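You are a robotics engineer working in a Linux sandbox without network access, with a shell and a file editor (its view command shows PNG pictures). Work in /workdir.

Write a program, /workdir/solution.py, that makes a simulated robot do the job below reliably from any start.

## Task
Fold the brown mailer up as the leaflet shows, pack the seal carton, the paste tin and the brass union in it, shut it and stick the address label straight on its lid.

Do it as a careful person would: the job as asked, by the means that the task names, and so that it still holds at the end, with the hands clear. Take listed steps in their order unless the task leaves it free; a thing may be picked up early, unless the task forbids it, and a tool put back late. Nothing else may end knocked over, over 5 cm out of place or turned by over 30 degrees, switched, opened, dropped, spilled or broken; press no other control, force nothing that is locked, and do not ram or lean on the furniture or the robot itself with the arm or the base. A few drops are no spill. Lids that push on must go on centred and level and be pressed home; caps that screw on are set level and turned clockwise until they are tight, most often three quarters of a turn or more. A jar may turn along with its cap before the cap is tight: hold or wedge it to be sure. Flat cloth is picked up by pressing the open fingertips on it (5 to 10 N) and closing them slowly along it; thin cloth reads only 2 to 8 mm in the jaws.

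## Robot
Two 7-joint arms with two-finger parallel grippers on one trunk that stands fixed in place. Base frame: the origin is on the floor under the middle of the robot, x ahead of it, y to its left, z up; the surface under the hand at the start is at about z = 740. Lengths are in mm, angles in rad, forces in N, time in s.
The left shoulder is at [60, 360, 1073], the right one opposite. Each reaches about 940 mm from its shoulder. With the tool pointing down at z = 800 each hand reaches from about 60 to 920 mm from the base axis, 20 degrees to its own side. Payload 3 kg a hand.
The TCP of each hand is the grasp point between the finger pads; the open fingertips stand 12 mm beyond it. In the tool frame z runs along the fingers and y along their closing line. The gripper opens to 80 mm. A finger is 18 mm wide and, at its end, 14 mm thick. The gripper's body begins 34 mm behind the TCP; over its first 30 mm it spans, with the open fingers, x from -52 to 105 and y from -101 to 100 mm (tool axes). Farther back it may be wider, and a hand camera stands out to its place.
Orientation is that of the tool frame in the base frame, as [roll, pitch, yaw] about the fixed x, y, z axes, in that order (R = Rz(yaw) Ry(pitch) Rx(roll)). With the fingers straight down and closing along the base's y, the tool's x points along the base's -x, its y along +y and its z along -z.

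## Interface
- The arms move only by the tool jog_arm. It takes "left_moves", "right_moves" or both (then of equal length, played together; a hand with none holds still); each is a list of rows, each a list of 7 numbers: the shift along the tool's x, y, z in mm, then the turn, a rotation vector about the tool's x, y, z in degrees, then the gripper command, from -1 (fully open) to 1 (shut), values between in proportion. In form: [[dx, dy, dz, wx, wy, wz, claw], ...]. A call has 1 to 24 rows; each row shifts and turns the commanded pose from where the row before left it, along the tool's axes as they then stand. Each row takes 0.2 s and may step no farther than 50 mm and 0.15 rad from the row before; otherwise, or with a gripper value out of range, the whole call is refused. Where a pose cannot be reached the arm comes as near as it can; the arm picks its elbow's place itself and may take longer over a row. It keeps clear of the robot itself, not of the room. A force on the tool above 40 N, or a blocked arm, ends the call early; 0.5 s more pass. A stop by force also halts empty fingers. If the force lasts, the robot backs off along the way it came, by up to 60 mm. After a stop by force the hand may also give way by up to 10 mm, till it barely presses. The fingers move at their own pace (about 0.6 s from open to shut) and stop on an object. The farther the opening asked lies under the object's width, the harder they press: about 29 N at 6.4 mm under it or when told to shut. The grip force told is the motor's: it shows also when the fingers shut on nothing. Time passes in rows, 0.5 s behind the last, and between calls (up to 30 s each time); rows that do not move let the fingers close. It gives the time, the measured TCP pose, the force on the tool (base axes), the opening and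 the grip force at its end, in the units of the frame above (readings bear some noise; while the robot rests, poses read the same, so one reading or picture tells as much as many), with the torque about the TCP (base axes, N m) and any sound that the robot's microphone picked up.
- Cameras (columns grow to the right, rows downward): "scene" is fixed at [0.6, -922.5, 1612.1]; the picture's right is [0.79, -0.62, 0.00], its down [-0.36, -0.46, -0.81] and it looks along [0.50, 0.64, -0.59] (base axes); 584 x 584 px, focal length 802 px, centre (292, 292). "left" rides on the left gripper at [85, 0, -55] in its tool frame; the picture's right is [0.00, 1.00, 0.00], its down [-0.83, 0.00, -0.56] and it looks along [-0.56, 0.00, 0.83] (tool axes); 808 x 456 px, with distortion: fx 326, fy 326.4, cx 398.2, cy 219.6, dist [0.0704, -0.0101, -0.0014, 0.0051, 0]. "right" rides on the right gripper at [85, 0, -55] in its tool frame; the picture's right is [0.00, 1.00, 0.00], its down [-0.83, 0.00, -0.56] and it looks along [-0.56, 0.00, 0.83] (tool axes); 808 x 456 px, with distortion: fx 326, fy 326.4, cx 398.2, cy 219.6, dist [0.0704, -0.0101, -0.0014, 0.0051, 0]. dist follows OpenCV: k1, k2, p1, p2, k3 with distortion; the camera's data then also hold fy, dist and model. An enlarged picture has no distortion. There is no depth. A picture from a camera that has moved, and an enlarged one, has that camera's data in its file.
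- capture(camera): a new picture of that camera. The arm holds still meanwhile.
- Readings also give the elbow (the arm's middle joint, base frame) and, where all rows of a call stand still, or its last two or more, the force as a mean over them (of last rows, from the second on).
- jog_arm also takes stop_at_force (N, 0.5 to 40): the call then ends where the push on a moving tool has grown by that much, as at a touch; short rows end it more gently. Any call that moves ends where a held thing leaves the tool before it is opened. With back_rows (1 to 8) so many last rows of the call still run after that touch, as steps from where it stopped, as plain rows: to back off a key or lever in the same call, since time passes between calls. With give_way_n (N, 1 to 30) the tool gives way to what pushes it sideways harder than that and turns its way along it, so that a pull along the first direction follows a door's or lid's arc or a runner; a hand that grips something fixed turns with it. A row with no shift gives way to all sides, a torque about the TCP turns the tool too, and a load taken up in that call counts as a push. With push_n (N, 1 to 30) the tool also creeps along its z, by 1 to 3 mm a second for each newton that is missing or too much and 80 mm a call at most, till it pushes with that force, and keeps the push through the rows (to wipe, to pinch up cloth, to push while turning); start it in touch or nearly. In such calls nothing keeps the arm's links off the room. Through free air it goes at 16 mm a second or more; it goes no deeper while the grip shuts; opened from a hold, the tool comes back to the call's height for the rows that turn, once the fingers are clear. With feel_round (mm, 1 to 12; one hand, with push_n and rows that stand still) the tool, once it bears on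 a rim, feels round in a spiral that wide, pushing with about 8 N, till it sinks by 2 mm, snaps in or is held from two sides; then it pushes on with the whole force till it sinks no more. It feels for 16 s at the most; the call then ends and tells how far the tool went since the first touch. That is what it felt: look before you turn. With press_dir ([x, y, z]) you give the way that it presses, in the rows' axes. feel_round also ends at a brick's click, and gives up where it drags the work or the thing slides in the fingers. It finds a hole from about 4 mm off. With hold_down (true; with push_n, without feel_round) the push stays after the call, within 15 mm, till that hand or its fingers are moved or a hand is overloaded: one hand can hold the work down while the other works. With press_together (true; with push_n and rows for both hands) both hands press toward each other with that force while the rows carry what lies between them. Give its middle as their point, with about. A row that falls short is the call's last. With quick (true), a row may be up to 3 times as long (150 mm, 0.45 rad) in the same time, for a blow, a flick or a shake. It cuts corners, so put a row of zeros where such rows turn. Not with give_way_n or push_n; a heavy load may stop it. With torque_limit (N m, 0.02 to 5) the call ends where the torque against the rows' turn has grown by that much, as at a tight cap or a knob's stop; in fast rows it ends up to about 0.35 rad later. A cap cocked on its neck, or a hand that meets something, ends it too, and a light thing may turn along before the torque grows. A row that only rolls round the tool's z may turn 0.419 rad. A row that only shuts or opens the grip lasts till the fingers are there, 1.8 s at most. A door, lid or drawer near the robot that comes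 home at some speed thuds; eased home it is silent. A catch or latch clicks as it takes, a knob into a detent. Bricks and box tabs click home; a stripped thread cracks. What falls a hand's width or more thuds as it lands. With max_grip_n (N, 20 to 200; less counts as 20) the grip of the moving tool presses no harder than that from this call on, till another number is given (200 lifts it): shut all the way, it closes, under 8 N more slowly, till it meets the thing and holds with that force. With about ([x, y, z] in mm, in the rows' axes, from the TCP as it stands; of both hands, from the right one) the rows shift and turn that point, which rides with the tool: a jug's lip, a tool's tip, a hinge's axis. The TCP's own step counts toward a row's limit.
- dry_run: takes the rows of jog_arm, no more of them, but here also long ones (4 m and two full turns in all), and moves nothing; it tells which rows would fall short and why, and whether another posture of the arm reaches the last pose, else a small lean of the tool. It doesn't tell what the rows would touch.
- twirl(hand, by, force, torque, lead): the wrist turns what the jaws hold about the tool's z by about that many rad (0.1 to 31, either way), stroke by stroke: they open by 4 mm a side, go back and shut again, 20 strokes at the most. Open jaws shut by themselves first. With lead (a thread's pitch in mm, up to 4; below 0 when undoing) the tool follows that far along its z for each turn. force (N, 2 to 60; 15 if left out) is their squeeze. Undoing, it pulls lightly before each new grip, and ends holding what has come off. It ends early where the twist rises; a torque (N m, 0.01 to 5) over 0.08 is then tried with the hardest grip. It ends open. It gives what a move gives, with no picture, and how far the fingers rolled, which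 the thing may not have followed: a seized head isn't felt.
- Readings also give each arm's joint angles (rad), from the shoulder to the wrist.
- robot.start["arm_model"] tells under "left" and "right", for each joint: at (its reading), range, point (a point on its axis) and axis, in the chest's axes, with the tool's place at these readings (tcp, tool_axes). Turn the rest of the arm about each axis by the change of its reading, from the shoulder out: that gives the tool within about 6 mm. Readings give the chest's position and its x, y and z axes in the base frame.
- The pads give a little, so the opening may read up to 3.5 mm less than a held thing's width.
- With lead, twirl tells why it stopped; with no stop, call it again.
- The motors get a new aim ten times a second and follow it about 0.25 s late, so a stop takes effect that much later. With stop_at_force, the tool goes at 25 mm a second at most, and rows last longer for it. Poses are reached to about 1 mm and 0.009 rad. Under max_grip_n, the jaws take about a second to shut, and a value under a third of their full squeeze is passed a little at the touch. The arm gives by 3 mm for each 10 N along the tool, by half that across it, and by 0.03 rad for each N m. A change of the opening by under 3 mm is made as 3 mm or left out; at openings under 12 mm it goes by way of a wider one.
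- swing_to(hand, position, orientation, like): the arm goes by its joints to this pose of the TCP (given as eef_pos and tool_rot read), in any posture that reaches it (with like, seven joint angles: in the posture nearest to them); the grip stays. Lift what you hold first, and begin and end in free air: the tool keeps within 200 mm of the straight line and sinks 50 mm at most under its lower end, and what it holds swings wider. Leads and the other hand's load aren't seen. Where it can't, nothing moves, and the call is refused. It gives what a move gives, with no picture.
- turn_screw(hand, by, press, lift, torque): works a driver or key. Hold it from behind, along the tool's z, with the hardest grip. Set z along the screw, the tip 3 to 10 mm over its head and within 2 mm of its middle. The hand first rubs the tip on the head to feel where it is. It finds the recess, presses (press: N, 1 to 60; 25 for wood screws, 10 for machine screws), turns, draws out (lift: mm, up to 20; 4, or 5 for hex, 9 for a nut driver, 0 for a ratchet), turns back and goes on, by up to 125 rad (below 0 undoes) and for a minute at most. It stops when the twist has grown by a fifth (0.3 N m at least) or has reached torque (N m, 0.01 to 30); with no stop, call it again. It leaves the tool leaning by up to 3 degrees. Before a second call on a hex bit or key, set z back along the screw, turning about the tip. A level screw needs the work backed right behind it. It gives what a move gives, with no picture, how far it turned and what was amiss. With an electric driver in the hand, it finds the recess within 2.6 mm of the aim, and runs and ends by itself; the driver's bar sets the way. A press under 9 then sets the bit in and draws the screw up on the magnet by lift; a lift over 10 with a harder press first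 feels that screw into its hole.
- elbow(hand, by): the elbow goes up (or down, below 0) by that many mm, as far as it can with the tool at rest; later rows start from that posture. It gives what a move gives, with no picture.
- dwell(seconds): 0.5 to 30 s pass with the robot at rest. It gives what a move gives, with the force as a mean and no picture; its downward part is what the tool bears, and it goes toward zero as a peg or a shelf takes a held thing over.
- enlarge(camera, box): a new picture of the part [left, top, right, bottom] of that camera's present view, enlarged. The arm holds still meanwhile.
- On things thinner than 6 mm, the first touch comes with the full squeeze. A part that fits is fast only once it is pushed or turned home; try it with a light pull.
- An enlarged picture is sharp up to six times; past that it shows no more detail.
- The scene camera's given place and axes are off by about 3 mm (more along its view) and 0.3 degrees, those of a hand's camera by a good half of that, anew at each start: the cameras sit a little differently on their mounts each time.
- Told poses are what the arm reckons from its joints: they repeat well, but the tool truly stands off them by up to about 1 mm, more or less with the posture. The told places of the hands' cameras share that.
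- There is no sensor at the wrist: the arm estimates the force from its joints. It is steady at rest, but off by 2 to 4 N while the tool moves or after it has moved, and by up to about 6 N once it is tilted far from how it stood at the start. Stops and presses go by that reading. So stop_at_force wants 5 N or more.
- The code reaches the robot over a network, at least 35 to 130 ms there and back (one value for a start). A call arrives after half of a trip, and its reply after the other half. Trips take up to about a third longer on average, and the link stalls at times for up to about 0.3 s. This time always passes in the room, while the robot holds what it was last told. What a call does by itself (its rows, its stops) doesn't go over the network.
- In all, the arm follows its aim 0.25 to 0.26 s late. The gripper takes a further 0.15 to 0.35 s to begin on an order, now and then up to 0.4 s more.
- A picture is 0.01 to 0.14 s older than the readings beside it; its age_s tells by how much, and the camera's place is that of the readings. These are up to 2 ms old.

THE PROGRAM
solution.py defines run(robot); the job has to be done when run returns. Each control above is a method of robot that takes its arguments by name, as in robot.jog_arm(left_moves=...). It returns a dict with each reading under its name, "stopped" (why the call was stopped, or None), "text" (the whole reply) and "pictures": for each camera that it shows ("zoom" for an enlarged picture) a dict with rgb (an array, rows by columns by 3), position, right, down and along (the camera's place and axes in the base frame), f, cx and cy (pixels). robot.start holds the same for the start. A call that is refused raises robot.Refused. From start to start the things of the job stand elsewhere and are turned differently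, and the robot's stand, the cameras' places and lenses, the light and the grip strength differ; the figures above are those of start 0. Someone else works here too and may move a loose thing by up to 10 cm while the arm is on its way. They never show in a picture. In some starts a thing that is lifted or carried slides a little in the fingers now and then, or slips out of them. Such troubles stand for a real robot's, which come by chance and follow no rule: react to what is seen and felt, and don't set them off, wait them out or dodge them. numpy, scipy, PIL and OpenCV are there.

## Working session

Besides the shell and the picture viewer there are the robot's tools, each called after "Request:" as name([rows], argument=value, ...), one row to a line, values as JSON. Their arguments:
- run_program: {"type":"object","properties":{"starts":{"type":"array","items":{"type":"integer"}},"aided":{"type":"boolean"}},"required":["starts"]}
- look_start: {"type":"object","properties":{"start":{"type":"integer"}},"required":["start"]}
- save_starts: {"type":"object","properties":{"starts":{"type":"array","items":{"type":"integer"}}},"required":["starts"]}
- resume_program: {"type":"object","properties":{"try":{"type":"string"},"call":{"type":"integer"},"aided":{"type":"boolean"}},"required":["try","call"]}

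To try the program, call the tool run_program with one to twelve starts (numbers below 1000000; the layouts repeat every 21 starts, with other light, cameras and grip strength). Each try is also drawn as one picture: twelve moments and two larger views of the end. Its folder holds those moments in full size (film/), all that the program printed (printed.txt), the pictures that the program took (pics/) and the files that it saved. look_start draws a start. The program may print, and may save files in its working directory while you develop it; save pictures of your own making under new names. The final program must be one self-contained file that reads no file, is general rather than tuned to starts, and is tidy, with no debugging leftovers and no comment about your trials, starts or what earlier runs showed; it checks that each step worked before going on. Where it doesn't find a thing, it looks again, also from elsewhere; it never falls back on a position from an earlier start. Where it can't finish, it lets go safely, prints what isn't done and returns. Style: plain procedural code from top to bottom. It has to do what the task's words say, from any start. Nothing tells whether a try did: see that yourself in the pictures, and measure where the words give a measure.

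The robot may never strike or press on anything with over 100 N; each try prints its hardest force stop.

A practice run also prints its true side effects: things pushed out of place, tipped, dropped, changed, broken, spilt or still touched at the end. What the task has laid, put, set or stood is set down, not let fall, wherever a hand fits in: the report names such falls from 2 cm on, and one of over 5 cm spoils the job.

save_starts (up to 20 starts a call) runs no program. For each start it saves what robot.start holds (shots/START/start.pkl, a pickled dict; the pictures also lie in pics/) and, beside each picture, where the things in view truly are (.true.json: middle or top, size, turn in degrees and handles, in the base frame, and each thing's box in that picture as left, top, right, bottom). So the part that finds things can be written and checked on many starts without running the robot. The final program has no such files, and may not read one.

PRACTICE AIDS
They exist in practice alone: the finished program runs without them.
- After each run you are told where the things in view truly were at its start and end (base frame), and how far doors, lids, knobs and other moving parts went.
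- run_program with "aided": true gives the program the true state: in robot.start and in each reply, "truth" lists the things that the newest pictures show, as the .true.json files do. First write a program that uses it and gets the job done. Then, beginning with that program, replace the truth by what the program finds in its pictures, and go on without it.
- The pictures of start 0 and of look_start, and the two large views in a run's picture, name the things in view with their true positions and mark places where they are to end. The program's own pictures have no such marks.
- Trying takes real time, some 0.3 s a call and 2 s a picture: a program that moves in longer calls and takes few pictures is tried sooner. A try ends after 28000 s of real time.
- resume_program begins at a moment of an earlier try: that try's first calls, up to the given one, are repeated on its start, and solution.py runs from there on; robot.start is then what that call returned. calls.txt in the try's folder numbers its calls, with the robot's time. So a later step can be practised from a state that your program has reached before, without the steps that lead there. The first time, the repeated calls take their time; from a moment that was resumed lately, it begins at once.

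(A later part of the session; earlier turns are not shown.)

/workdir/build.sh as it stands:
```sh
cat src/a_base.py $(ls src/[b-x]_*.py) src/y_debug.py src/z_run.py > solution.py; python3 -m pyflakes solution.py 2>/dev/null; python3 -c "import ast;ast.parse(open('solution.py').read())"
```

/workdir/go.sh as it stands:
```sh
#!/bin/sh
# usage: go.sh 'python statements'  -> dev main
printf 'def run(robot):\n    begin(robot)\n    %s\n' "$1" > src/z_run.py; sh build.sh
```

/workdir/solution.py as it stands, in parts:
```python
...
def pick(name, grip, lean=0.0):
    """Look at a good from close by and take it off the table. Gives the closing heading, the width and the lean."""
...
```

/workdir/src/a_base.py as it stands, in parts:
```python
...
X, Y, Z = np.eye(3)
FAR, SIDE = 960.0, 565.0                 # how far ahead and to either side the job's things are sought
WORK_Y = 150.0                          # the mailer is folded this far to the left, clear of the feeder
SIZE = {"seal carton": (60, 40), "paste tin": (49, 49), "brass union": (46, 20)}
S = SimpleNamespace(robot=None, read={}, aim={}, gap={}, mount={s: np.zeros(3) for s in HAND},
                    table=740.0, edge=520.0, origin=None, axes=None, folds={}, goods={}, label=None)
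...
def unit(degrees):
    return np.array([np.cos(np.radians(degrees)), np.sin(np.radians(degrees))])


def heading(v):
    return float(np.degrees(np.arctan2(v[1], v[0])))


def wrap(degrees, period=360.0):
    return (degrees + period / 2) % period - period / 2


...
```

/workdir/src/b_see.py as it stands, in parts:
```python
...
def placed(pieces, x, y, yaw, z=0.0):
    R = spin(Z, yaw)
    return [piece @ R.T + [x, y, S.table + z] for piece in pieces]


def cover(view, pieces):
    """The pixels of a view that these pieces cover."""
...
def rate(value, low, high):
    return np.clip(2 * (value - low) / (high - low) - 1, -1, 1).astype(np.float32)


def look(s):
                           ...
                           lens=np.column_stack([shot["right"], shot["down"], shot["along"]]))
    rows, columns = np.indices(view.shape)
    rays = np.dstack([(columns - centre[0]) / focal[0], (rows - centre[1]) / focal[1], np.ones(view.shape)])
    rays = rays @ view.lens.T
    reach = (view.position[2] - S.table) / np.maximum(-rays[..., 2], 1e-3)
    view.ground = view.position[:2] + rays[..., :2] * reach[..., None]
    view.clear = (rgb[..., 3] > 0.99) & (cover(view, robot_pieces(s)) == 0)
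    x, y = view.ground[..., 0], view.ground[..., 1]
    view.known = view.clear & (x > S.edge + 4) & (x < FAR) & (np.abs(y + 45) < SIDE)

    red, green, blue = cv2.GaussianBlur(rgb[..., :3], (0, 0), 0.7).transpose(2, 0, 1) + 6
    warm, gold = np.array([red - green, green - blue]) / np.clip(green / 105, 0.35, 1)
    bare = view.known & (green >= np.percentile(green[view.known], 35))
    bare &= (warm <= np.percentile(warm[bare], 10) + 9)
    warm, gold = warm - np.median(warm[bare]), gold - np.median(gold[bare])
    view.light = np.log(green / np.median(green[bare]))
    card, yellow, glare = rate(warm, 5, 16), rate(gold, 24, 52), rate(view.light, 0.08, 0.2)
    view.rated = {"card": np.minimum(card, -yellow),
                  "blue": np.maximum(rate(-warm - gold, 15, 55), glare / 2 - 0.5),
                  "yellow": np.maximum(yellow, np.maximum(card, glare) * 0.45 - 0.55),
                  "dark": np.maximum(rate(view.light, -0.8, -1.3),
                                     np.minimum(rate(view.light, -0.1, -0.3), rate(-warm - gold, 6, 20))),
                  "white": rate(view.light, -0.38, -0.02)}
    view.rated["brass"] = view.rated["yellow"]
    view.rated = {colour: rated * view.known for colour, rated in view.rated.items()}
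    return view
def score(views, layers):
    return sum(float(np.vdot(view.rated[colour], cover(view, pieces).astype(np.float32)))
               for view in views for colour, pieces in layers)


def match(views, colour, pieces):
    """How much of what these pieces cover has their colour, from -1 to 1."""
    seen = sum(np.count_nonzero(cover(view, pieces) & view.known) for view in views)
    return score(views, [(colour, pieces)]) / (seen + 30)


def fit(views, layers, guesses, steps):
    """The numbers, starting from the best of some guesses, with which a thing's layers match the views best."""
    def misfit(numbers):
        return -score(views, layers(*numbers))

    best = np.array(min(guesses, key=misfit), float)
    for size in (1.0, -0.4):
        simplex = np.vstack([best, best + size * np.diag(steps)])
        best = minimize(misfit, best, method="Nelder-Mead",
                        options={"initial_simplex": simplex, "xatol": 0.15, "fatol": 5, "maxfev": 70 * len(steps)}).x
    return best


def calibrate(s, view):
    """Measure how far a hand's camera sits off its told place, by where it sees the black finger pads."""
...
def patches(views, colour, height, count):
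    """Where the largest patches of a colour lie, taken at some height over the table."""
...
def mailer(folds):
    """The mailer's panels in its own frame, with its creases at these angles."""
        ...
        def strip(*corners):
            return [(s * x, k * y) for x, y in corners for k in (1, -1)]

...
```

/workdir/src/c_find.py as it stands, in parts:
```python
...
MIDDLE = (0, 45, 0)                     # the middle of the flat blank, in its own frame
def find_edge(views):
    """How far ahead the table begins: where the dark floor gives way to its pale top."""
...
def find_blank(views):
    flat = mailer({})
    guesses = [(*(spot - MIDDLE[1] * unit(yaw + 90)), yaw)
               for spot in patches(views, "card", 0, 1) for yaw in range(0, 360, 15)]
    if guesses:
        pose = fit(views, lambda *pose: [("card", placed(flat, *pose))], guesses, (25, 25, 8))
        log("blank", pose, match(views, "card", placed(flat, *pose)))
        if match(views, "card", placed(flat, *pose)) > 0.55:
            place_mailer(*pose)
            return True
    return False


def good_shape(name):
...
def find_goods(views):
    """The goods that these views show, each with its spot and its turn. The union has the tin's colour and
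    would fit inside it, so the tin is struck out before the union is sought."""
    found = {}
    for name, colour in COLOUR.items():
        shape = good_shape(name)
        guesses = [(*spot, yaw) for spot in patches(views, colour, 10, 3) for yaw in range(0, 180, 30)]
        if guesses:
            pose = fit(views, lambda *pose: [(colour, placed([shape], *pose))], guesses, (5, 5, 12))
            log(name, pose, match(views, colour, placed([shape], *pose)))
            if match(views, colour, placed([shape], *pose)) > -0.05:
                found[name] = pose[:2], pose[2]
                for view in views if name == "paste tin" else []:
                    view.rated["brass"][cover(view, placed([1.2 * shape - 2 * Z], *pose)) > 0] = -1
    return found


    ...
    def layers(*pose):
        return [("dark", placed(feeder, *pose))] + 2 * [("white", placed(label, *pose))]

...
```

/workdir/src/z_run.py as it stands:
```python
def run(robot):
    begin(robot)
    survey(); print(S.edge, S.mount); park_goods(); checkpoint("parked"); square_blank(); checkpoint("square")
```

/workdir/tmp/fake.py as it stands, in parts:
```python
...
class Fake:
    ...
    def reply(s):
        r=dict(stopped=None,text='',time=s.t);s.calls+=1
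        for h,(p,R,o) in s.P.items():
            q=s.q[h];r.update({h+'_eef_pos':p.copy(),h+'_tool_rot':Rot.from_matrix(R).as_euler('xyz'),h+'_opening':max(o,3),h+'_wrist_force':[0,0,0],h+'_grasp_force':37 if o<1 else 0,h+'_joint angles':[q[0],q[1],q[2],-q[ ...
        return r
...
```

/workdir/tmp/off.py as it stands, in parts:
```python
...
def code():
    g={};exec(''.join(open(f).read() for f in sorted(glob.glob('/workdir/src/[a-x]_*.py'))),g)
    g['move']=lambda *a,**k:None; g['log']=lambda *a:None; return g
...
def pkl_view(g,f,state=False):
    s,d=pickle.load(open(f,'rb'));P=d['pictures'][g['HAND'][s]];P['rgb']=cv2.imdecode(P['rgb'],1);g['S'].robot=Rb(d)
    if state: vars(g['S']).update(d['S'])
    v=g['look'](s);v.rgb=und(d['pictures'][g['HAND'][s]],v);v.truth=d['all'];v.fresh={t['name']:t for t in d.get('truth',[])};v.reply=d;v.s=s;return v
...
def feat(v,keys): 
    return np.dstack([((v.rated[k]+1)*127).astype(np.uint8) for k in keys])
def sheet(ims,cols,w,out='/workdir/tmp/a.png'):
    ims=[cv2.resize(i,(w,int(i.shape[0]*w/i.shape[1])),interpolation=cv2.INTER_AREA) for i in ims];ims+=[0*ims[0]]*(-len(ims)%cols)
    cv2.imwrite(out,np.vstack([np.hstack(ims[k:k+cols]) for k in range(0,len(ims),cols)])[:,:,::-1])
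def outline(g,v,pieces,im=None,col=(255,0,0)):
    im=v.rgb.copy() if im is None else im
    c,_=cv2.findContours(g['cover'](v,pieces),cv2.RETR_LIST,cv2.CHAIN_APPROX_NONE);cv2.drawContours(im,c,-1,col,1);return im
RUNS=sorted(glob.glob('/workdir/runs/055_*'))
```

Request:
run_program(starts=[0], aided=true)

```text
start 0: the program crashed; ended at 209 s after 166 calls; force stops 1, the hardest at 52 N; side effects: spk mailer is still touched; picture: runs/058_start0/film.png
truly, at the start (base frame, mm): brown mailer middle [615.0, 38.0, 741.0], turned 151.0 degrees; seal carton middle [514.0, 244.0, 748.0], turned -179.0 degrees; brown mailer inside top [613.0, 34.0, 743.0], turned 151.0 degrees; paste tin middle [788.0, 240.0, 748.0], turned -9.0 degrees; brass union middle [579.0, 282.0, 748.0], turned -79.0 degrees; address label middle [790.0, -362.0, 815.0], turned -81.0 degrees; brown mailer left lid wing middle [625.0, -156.0, 741.0], turned to 0.0 degrees (shut 90.0, open 0.0); brown mailer tuck flap middle [498.0, -173.0, 741.0], turned to -0.0 degrees (shut 90.0, open 0.0); brown mailer lid middle [535.0, -105.0, 741.0], turned to -0.0 degrees (shut 90.0, open 0.0); brown mailer left back ear middle [674.0, -88.0, 741.0], turned to 0.0 degrees (shut 90.0, open 0.0); brown mailer back wall middle [574.0, -34.0, 741.0], turned to -0.0 degrees (shut 90.0, open 0.0); brown mailer left outer wall middle [722.0, -22.0, 741.0], turned to -0.0 degrees (shut 90.0, open 0.0); brown mailer left wall top middle [750.0, -37.0, 741.0], turned to 0.0 degrees (shut 90.0, open 0.0); brown mailer right lid wing middle [445.0, -55.0, 741.0], turned to 0.0 degrees (shut 90.0, open 0.0); brown mailer left inner wall middle [778.0, -53.0, 741.0], turned to 0.0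 degrees (shut 90.0, open 0.0); label feeder middle [835.0, -355.0, 777.0], turned -81.0 degrees
truly, at the end (base frame, mm): brown mailer middle [507.0, 173.0, 741.0], turned -123.0 degrees; seal carton middle [725.0, 366.0, 748.0], turned -180.0 degrees; brown mailer inside top [510.0, 171.0, 743.0], turned -123.0 degrees; paste tin middle [830.0, 365.0, 749.0], turned -9.0 degrees; brass union middle [725.0, 486.0, 748.0], turned -87.0 degrees; address label middle [790.0, -362.0, 815.0], turned -81.0 degrees; brown mailer back wall middle [576.0, 128.0, 741.0], turned to 0.0 degrees (shut 90.0, open 0.0); brown mailer left front ear middle [502.0, 313.0, 742.0], turned to 0.1 degrees (shut 90.0, open 0.0); brown mailer right back ear middle [512.0, 34.0, 742.0], turned to 0.1 degrees (shut 90.0, open 0.0); brown mailer lid middle [643.0, 83.0, 742.0], turned to 0.0 degrees (shut 90.0, open 0.0); brown mailer left outer wall middle [575.0, 275.0, 742.0], turned to 0.0 degrees (shut 90.0, open 0.0); brown mailer left wall top middle [592.0, 302.0, 742.0], turned to -0.0 degrees (shut 90.0, open 0.0); brown mailer left back ear middle [637.0, 223.0, 742.0], turned to 0.1 degrees (shut 90.0, open 0.0); brown mailer right outer wall middle [439.0, 71.0, 742.0], turned to 0.0 degrees (shut 90.0, open 0.0); brown mailer left inner wall middle [610.0, 329.0, 742.0], turned to 0.0 degrees (shut 90.0, open 0.0); brown mailer front wall middle [438.0, 219.0, 742.0], turned to 0.2 degrees (shut 90.0, open 0.0)
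truly, parts that move: brown mailer left lid wing turns from 90 (shut) to 0 (open) degrees: 0 at the start, 0 to 0.1 on the way, 0.1 at the end; brown mailer tuck flap turns from 90 (shut) to 0 (open) degrees: -0 at the start, -0 to -0 on the way, 0 at the end; brown mailer lid turns from 90 (shut) to 0 (open) degrees: -0 at the start, -0 to -0 on the way, 0 at the end; brown mailer left back ear turns from 90 (shut) to 0 (open) degrees: 0 at the start, 0 to 0.1 on the way, 0.1 at the end; brown mailer back wall turns from 90 (shut) to 0 (open) degrees: -0 at the start, -0 to -0 on the way, 0 at the end; brown mailer left outer wall turns from 90 (shut) to 0 (open) degrees: -0 at the start, -0 to -0 on the way, 0 at the end; brown mailer left wall top turns from 90 (shut) to 0 (open) degrees: 0 at the start, 0 to 0 on the way, -0 at the end; brown mailer right lid wing turns from 90 (shut) to 0 (open) degrees: 0 at the start, 0 to 0 on the way, 0 at the end
363.    8.] err [-0.4 -1.2 -0.5] 0.95 
428.0 {1: array([ 2.1, -0.9, -0.3]), -1: array([1.3, 0.5, 0.3])}
  seal carton t=27 [514. 243.  -0.] err [-0.1 -0.8 -1.3] 0.79 
  paste tin t=27 [793. 236. -96.] err [ 4.8 -3.6 -0. ] 0.88 
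  brass union t=27 [580. 281. 100.] err [ 0.7 -1.3 -1.4] 0.77 
  grip t=33 seal carton 40 38.8
  seal carton t=42 [727. 365.   1.] err [ 2.1 -0.8  0.6] 0.90 
  paste tin t=42 [789. 236.  27.] err [ 1.  -3.7  0. ] 0.88 
  brass union t=42 [520. 279.  93.] err [-0.7 -0.9 -0.9] 0.81 
  seal carton t=44 [728. 365.   1.] err [ 2.5 -1.4  0.8] 0.92 
  paste tin t=44 [792. 236.  -6.] err [ 4.3 -3.9  0. ] 0.88 
  brass union t=44 [520. 279.  92.] err [-0.7 -1.2 -2.1] 0.61 
  grip t=50 brass union 46 45.5
  seal carton t=60 [736. 377.  90.] err [ 10.5  10.8 -89.8] 0.88 
  paste tin t=60 [789. 239.   5.] err [ 0.6 -0.6  0. ] 0.86 
  grip t=66 paste tin 49 48.0
== parked: call 67 t=74 v12
  blank t=83 [614.  39. 151.] err [-0.7  1.4 -0. ] 0.95 
  blank t=109 [578. 154. 150.] err [-0.1  0.7 -0.1] 0.96 
  blank t=131 [568. 185. 150.] err [-0.7  0.7  0.4] 0.96 
  blank t=169 [525.  79.  -2.] err [ 44.  -69.1 115.3] 0.74 
  blank t=190 [541.  97.  -1.] err [ 42.1 -71.6 115.1] 0.75 
  !! left t=209 stopped in row 5 (left hand): the force on the tool passed its limit at 52 N (the readings err [-249.5  110.    -7.7] [] [ 0.   0.4  0.   2.6 -0.1  0.1 -1.7]
Traceback (most recent call last):
  File "solution.py", line 1150, in run
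    survey(); print(S.edge, S.mount); park_goods(); checkpoint("parked"); square_blank(); checkpoint("square")
                                                                          ~~~~~~~~~~~~^^
  File "solution.py", line 671, in square_blank
    turn_blank(turn)
    ~~~~~~~~~~^^^^^^
  File "solution.py", line 656, in turn_blank
    move(-1, *[(middle + T @ (contact - middle), T @ R) for T in turns], step=15, push_n=6)
    ~~~~^^^^^^^^^^^^^^^^^^^^^^^^^^^^^^^^^^^^^^^^^^^^^^^^^^^^^^^^^^^^^^^^^^^^^^^^^^^^^^^^^^^
  File "solution.py", line 94, in move
    raise Stopped(reply["stopped"] or "the %s hand did not reach its pose" % HAND[s])
<run_path>.Stopped: stopped in row 5 (left hand): the force on the tool passed its limit at 52 N (the readings are from after the stop); the commanded pose is now the measured one
```

```bash
cd /workdir; ls runs/058_start0; cat > tmp/v5.py <<'E'
from off import *
g=code();S=g['S']
V=[pkl_view(g,f'/workdir/runs/058_start0/v{k:03d}.pkl',True) for k in range(19,23)]
for v in V: print(v.reply['S']['edge'],v.reply['time'],v.position,v.truth['brown mailer']['centre'],v.truth['brown mailer']['yaw'])
sheet([x for v in V for x in (v.rgb,feat(v,('card','yellow','blue')))],2,560)
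E
cd tmp; python3 v5.py
```

```text
calls.txt
cp_parked.pkl
film
film.png
joints.txt
pics
printed.txt
solution.py
v001.pkl
v002.pkl
v003.pkl
v004.pkl
v005.pkl
v006.pkl
v007.pkl
v008.pkl
v009.pkl
v010.pkl
v011.pkl
v012.pkl
v013.pkl
v014.pkl
v015.pkl
v016.pkl
v017.pkl
v018.pkl
v019.pkl
v020.pkl
v021.pkl
v022.pkl
428.0 164.7 [ 555.8 -124.2 1045. ] [481.0, 148.0, 742.0] -117.0
428.0 169.4 [ 557.6  448.6 1045.5] [481.0, 148.0, 742.0] -117.0
428.0 187.3 [ 528.3 -182.8 1045.5] [499.0, 169.0, 742.0] -116.0
428.0 190.5 [ 527.5  389.7 1045.2] [499.0, 169.0, 742.0] -116.0
```

View /workdir/tmp/a.png

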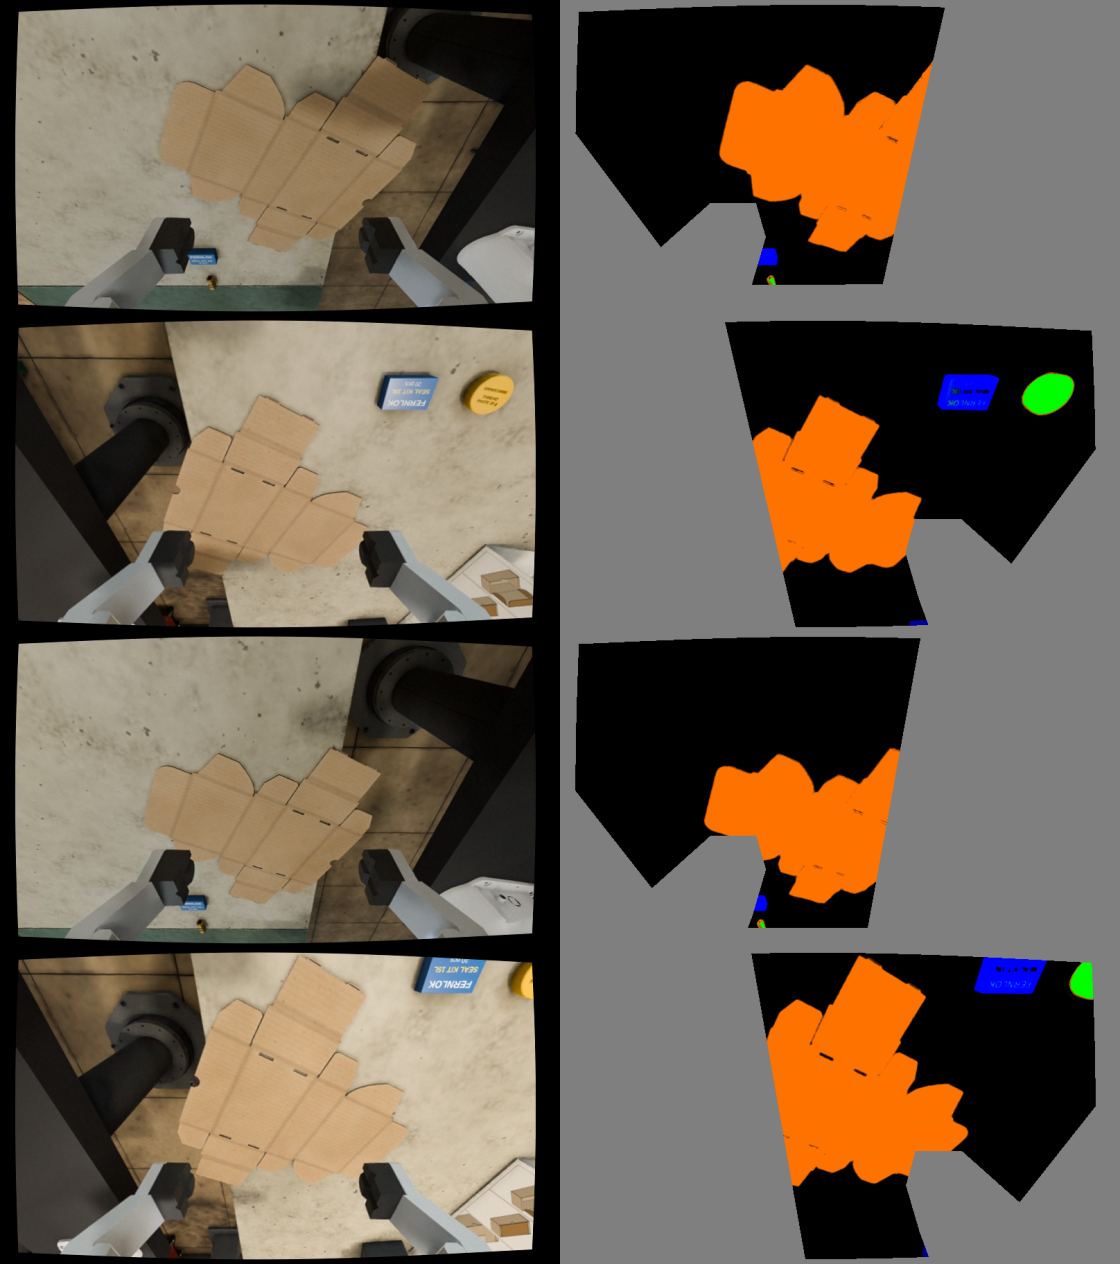

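```bash
cd /workdir
python3 - <<'E'
def sub(f,a,b):
    t=open(f).read(); assert t.count(a)==1,(f,a,t.count(a)); open(f,'w').write(t.replace(a,b))
sub('src/b_see.py','''    """The numbers, starting from the best of some guesses, with which a thing's layers match the views best."""
    def misfit(numbers):
        return -score(views, layers(*numbers))

    best = np.array(min(guesses, key=misfit), float)
    for size in (1.0, -0.4):
        simplex = np.vstack([best, best + size * np.diag(steps)])
        best = minimize(misfit, best, method="Nelder-Mead",
                        options={"initial_simplex": simplex, "xatol": 0.15, "fatol": 5, "maxfev": 70 * len(steps)}).x
    return best
''','''    """The numbers, starting from the best few of some guesses, with which a thing's layers match the views best."""
    def misfit(numbers):
        return -score(views, layers(*numbers))

    def refined(numbers, size):
        simplex = np.vstack([numbers, numbers + size * np.diag(steps)])
        return minimize(misfit, numbers, method="Nelder-Mead",
                        options={"initial_simplex": simplex, "xatol": 0.15, "fatol": 5, "maxfev": 70 * len(steps)}).x

    best = min((refined(guess, 1.0) for guess in sorted(np.array(guesses, float), key=misfit)[:4]), key=misfit)
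    return refined(best, -0.4)
''')
sub('src/b_see.py','''    return sum(float(np.vdot(view.rated[colour], cover(view, pieces).astype(np.float32)))
               for view in views for colour, pieces in layers)''','''    masks = [(view.rated[colour], cover(view, pieces)) for view in views for colour, pieces in layers]
    return sum(cv2.mean(rated, mask)[0] * cv2.countNonZero(mask) for rated, mask in masks)''')
sub('src/c_find.py','''    guesses = [(*(spot - MIDDLE[1] * unit(yaw + 90)), yaw)
               for spot in patches(views, "card", 0, 1) for yaw in range(0, 360, 15)]
    if guesses:
''','''    spots = patches(views, "card", 0, 1)
    if spots:
        guesses = [(*(np.median(spots, 0) + (dx, dy) - MIDDLE[1] * unit(yaw + 90)), yaw)
                   for dx in range(-90, 61, 30) for dy in range(-90, 91, 30) for yaw in range(0, 360, 15)]
''')
sub('src/c_find.py','> 0.55:','> 0.85:')
E
cat > tmp/v5.py <<'E'
from off import *
import time
g=code();S=g['S'];globals().update({k:v for k,v in g.items() if not k.startswith('__')})
def chk(V):
    m=V[-1].truth['brown mailer'];t=time.time();ok=find_blank(V)
    print(ok,S.origin[:2]-m['centre'][:2],'%.1f'%wrap(heading(S.axes[:,0])-m['yaw']),'%.2f %.1fs'%(match(V,'card',placed(mailer({}),*S.origin[:2],heading(S.axes[:,0]))),time.time()-t))
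for k in (13,15,17,19,21): chk([pkl_view(g,f'/workdir/runs/058_start0/v{j:03d}.pkl',True) for j in (k,k+1)])
for r in RUNS:
    S.edge=520
    for s,k in((1,1),(-1,2)): S.mount[s]=np.zeros(3);calibrate(s,pkl_view(g,f'{r}/v{k:03d}.pkl'))
    V=[pkl_view(g,f'{r}/v{k:03d}.pkl') for k in (1,2)];S.edge=find_edge(V)
    chk([pkl_view(g,f'{r}/v{k:03d}.pkl') for k in (1,2)])
E
cd tmp; python3 v5.py
```

```text
True [-0.6  1.3] 0.0 0.95 1.5s
True [-0.8  1. ] -0.0 0.96 1.9s
True [-1.   0.8] 0.5 0.96 1.6s
True [0.4 0.7] 0.2 0.96 1.6s
True [0.8 0.6] -0.9 0.96 1.6s
True [ 1.  -0.9] -0.2 0.95 1.6s
True [ 0.7 -1.2] -0.5 0.96 1.7s
True [0.8 0.3] 0.3 0.95 1.7s
False [  73.8 -170.7] -142.7 0.27 1.7s
True [-0.3  1.2] 0.3 0.93 1.6s
True [1.6 0.2] 0.7 0.95 1.6s
True [-0.4  0.6] -0.4 0.95 1.7s
True [ 0. -2.] 0.2 0.91 1.6s
True [2.  1.5] 0.0 0.94 1.5s
True [-0.3 -0.3] 0.3 0.95 1.6s
True [1.2 0. ] 0.1 0.96 1.6s
True [ 0.5 -0.6] -0.1 0.96 1.6s
```

```bash
cd /workdir; cat > tmp/v5.py <<'E'
from off import *
import time
g=code();S=g['S'];globals().update({k:v for k,v in g.items() if not k.startswith('__')})
g['log']=print
r=RUNS[3];print(r)
for s,k in((1,1),(-1,2)): S.mount[s]=np.zeros(3);calibrate(s,pkl_view(g,f'{r}/v{k:03d}.pkl'))
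V=[pkl_view(g,f'{r}/v{k:03d}.pkl') for k in (1,2)];S.edge=find_edge(V)
V=[pkl_view(g,f'{r}/v{k:03d}.pkl') for k in (1,2)];find_blank(V);m=V[0].truth['brown mailer'];print(m,patches(V,'card',0,1))
P=placed(mailer({}),*m['centre'][:2],m['yaw']);print(match(V,'card',P))
sheet([x for v in V for x in (outline(g,v,P),feat(v,('card','yellow','blue')))],2,500)
E
cd tmp; python3 v5.py
```

```text
/workdir/runs/055_start27
blank [570.8  85.3 153. ] 0.7304498188840098
{'name': 'brown mailer', 'centre': [571.0, 86.0, 741.0], 'size': [186.0, 107.0, 3.0], 'yaw': 153.0, 'tilt': 0, 'foot_top_z': [740.0, 743.0]} [array([603.2,  28.3]), array([600.2,  30.1])]
0.728338320055438
```

View /workdir/tmp/a.png

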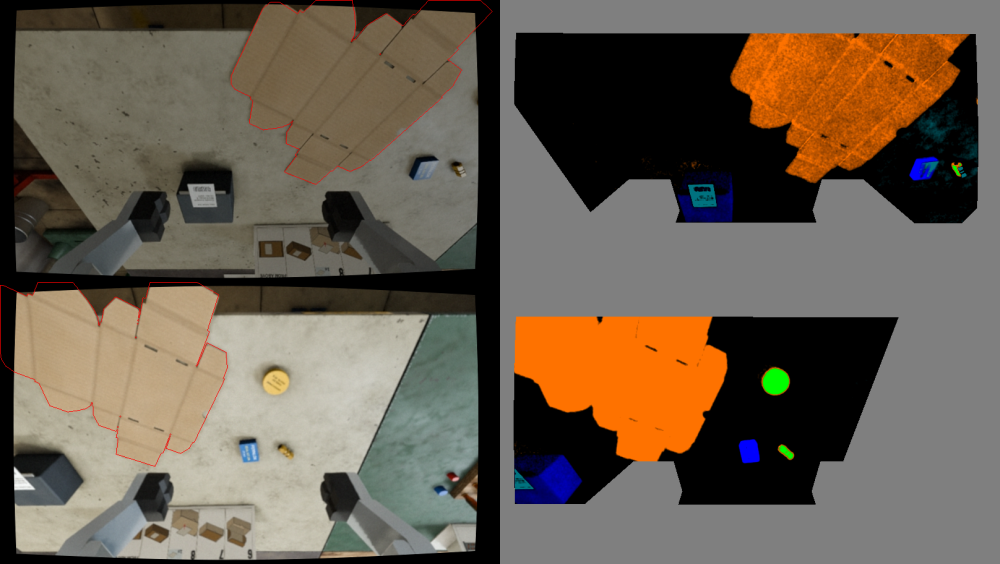

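```bash
cd /workdir; python3 - <<'E'
def sub(f,a,b):
    t=open(f).read(); assert t.count(a)==1,(f,a,t.count(a)); open(f,'w').write(t.replace(a,b))
sub('src/b_see.py','''    card, yellow, glare = rate(warm, 5, 16), rate(gold, 24, 52), rate(view.light, 0.08, 0.2)
''','''    brown = min(np.median(np.append(warm[view.known & (warm > 8)], 20)), 24)
    card, yellow, glare = rate(warm, 0.25 * brown, 0.68 * brown), rate(gold, 24, 52), rate(view.light, 0.08, 0.2)
''')
sub('src/c_find.py','> 0.85:','> 0.8:')
E
cat > tmp/v6.py <<'E'
from off import *
g=code();S=g['S'];globals().update({k:v for k,v in g.items() if not k.startswith('__')})
def chk(V):
    m=V[-1].truth['brown mailer'];ok=find_blank(V)
    return '%s %s %.1f %.2f'%(ok,S.origin[:2]-m['centre'][:2],wrap(heading(S.axes[:,0])-m['yaw']),match(V,'card',placed(mailer({}),*S.origin[:2],heading(S.axes[:,0]))))
for r in RUNS[int(sys.argv[1])::2]:
    S.edge=520
    for s,k in((1,1),(-1,2)): S.mount[s]=np.zeros(3);calibrate(s,pkl_view(g,f'{r}/v{k:03d}.pkl'))
    V=[pkl_view(g,f'{r}/v{k:03d}.pkl') for k in (1,2)];S.edge=find_edge(V)
    V=[pkl_view(g,f'{r}/v{k:03d}.pkl') for k in range(1,11)];T=V[-1].truth
    out=r[-2:]+' '+chk(V[:2]);G=find_goods(V[:4])
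    for k,n in enumerate(SIZE):
        tp=np.array([*T[n]['centre'][:2],T[n]['yaw']]);H=find_goods([V[6+k]])
        for F in (G,H): out+=' %s'%n[:2]+(' %.0f/%.0f'%(np.linalg.norm(F[n][0]-tp[:2]),wrap(F[n][1]-tp[2],180)*(k!=1)) if n in F else ' NONE')
    print(out)
E
cd tmp; python3 v6.py 0 & python3 v6.py 1; wait
```

```text
22 True [ 0.8 -0.7] -0.3 0.98 se 3/-1 se 1/-0 pa 2/-0 pa 2/-0 br 1035/89 br 2/-1
27 True [ 0.3 -1.4] -0.2 0.98 se 2/0 se 2/-0 pa 1/-0 pa 1/-0 br 2/1 br 2/-1
30 True [ 1.8 -0.4] 0.4 0.98 se 3/0 se 2/0 pa 3/0 pa 2/0 br 2/-5 br 2/-1
34 True [-0.2 -2.1] 0.0 0.97 se 1/-0 se 1/1 pa 2/0 pa 1/0 br 1/1 br 1/-0
37 True [-0.2 -0.3] 0.2 0.97 se 1/-0 se 1/-0 pa 2/-0 pa 2/-0 br 0/0 br 0/-1
41 True [ 0.4 -0.5] -0.1 0.97 se 1/1 se 1/0 pa 1/-0 pa 1/-0 br 1/0 br 2/-1
21 True [ 0.6 -0.8] -0.1 0.97 se 2/-2 se 2/-1 pa 2/0 pa 2/0 br 2/-3 br 2/-1
23 True [0.7 0.4] 0.3 0.97 se 0/0 se 1/-0 pa 0/-0 pa 1/-0 br 1/-4 br 2/-1
28 True [-0.8  1. ] 0.3 0.94 se 1/-0 se 2/0 pa 2/-0 pa 3/-0 br 1/-1 br 2/0
33 True [-0.4  0.6] -0.4 0.96 se 3/0 se 1/0 pa 1/0 pa 1/0 br 1/1 br 84/47
36 True [1.4 1.8] -0.1 0.97 se 3/1 se 2/1 pa 2/0 pa 1/0 br 1/0 br 1/-0
38 True [1.4 0.2] -0.0 0.97 se 1/1 se 1/1 pa 2/-0 pa 0/-0 br 0/1 br 1/0
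```

```bash
cd /workdir; cat > tmp/v5.py <<'E'
from off import *
g=code();S=g['S'];globals().update({k:v for k,v in g.items() if not k.startswith('__')})
ims=[]
for r,ks in ((RUNS[1],(1,2,3,4)),(RUNS[6],(9,8))):
    g['log']=lambda *a:None
    S.edge=520
    for s,k in((1,1),(-1,2)): S.mount[s]=np.zeros(3);calibrate(s,pkl_view(g,f'{r}/v{k:03d}.pkl'))
    V=[pkl_view(g,f'{r}/v{k:03d}.pkl') for k in (1,2)];S.edge=find_edge(V)
    V=[pkl_view(g,f'{r}/v{k:03d}.pkl') for k in ks];g['log']=print;G=find_goods(V if len(V)>2 else V[:1])
    print(V[0].truth['brass union']['centre'],V[-1].truth['brass union']['centre'],patches(V,'brass',10,3))
    P=placed([good_shape('brass union')],*G['brass union'][0],G['brass union'][1])
    ims+=[x for v in (V[2:] if len(V)>2 else V[:1]) for x in (outline(g,v,P),feat(v,('card','brass','blue')))]
sheet(ims,2,500)
E
cd tmp; python3 v5.py
```

```text
seal carton [832.6 343.   78.2] 0.8498173717737022
paste tin [820.5 234.9  31.5] 0.5749519889755301
brass union [ 868.6 -612.2  118.6] 0.27255763645306913
[522.0, 363.0, 748.0] [522.0, 363.0, 748.0] [array([ 750.2, -589.1]), array([ 570., -594.]), array([513. , 350.1]), array([506.5, 359.4]), array([538. , 364.2]), array([ 853.6, -587.8])]
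paste tin [758.6 256.3  13.4] -0.32239164640317924
brass union [670.3 263.8  57.2] 0.7738177568473843
[754.0, 260.0, 748.0] [754.0, 260.0, 748.0] [array([678. , 271.9]), array([753.9, 260.4]), array([661.1, 273.7]), array([752.7, 260.4])]
```

View /workdir/tmp/a.png

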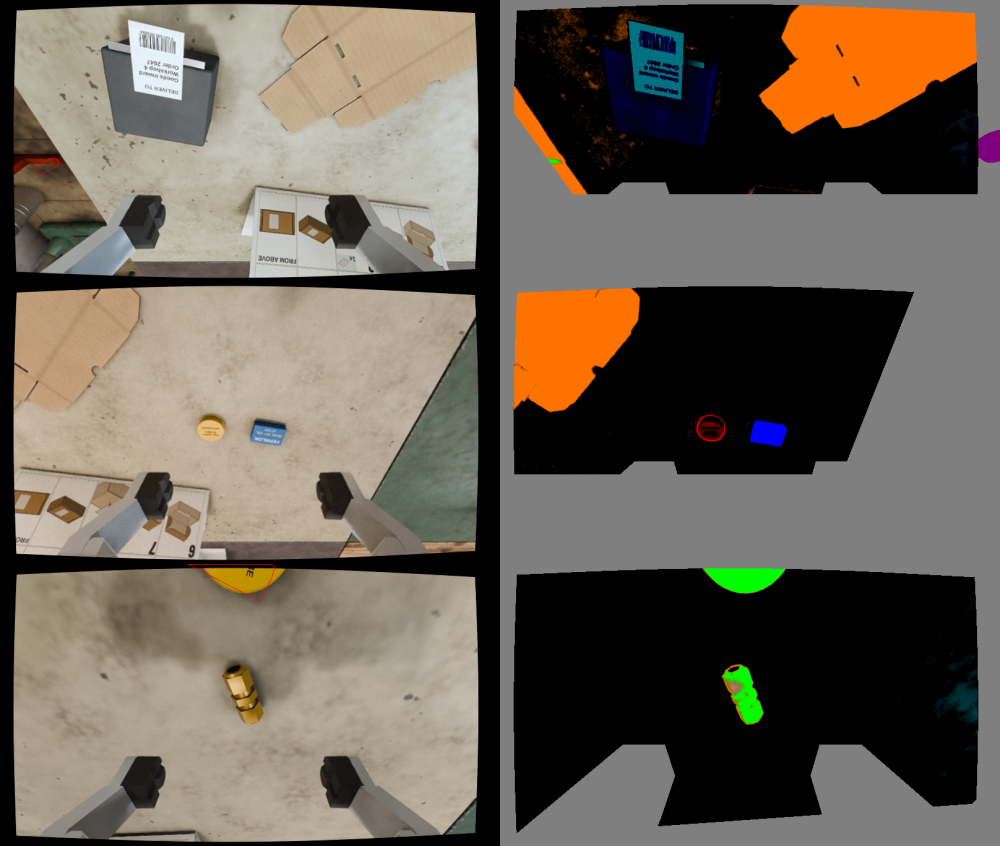

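```bash
cd /workdir; cat > tmp/sub.py <<'E'
def sub(f,a,b):
    f='/workdir/src/'+f;t=open(f).read(); assert t.count(a)==1,(f,a,t.count(a)); open(f,'w').write(t.replace(a,b))
def func(f,name,text):
    "replace a top-level def"
    import re
    f='/workdir/src/'+f;t=open(f).read();m=re.search(r'^def %s\(.*?(?=\n\n\n|\n*\Z)'%name,t,re.S|re.M);assert m,name
    open(f,'w').write(t[:m.start()]+text.strip('\n')+t[m.end():] if text.strip() else t[:m.start()]+t[m.end():].lstrip('\n'))
E
cd tmp; python3 - <<'E'
from sub import *
sub('a_base.py','FAR, SIDE = 960.0, 565.0 ','FAR, SIDE = 960.0, 525.0 ')
sub('b_see.py','(np.abs(y + 45) < SIDE)','(np.abs(y) < SIDE)')
sub('b_see.py','def fit(views, layers, guesses, steps):','def fit(views, layers, guesses, steps, tries=4):')
sub('b_see.py','key=misfit)[:4])','key=misfit)[:tries])')
sub('c_find.py','''        guesses = [(*spot, yaw) for spot in patches(views, colour, 10, 3) for yaw in range(0, 180, 30)]
        if guesses:
            pose = fit(views, lambda *pose: [(colour, placed([shape], *pose))], guesses, (5, 5, 12))
''','''        guesses = [(*spot, yaw) for spot in patches(views, colour, 10, 3)
                   for yaw in ([0] if name == "paste tin" else range(0, 180, 45))]
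        if guesses:
            pose = fit(views, lambda *pose: [(colour, placed([shape], *pose))], guesses, (6, 6, 15), 6)
''')
E
python3 v6.py 0 & python3 v6.py 1; wait; cd ..; ./go.sh 'survey(); print(S.edge, S.mount); park_goods(); checkpoint("parked"); square_blank(); checkpoint("square")'
```

```text
22 True [ 0.8 -0.7] -0.3 0.98 se 3/-1 se 1/-0 pa 3/-0 pa 2/-0 br 3/0 br 2/-1
27 True [ 0.2 -1.2] -0.3 0.98 se 2/0 se 2/-0 pa 1/-0 pa 1/-0 br 2/1 br 2/-1
30 True [ 1.8 -0.3] 0.5 0.98 se 3/0 se 2/0 pa 3/-0 pa 2/-0 br 2/-6 br 2/-1
34 True [-0.5 -2. ] -0.0 0.97 se 1/1 se 0/1 pa 2/0 pa 1/0 br 1/2 br 1/-0
37 True [-0.  -0.1] 0.3 0.97 se 1/-0 se 1/-0 pa 2/-0 pa 2/-0 br 0/-1 br 0/-1
41 True [ 0.4 -0.5] -0.1 0.97 se 1/1 se 1/0 pa 1/0 pa 1/0 br 1/0 br 2/-0
21 True [ 0.8 -1.6] -0.3 0.97 se 1/-1 se 2/-1 pa 3/0 pa 2/0 br 3/-5 br 2/-1
23 True [0.8 0.4] 0.3 0.97 se 1/0 se 1/-0 pa 0/-0 pa 1/-0 br 1/-1 br 1/-1
28 True [-0.1  1.2] 0.5 0.94 se 1/-0 se 2/-1 pa 3/-0 pa 3/-0 br 1/-1 br 2/-0
33 True [-0.3  0.5] -0.4 0.96 se 3/0 se 1/0 pa 1/0 pa 1/0 br 1/1 br 1/0
36 True [1.4 1.8] -0.0 0.97 se 2/2 se 2/0 pa 2/0 pa 1/0 br 1/0 br 1/-0
38 True [1.4 0.2] -0.0 0.96 se 1/1 se 1/0 pa 1/0 pa 0/0 br 0/1 br 1/0
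```

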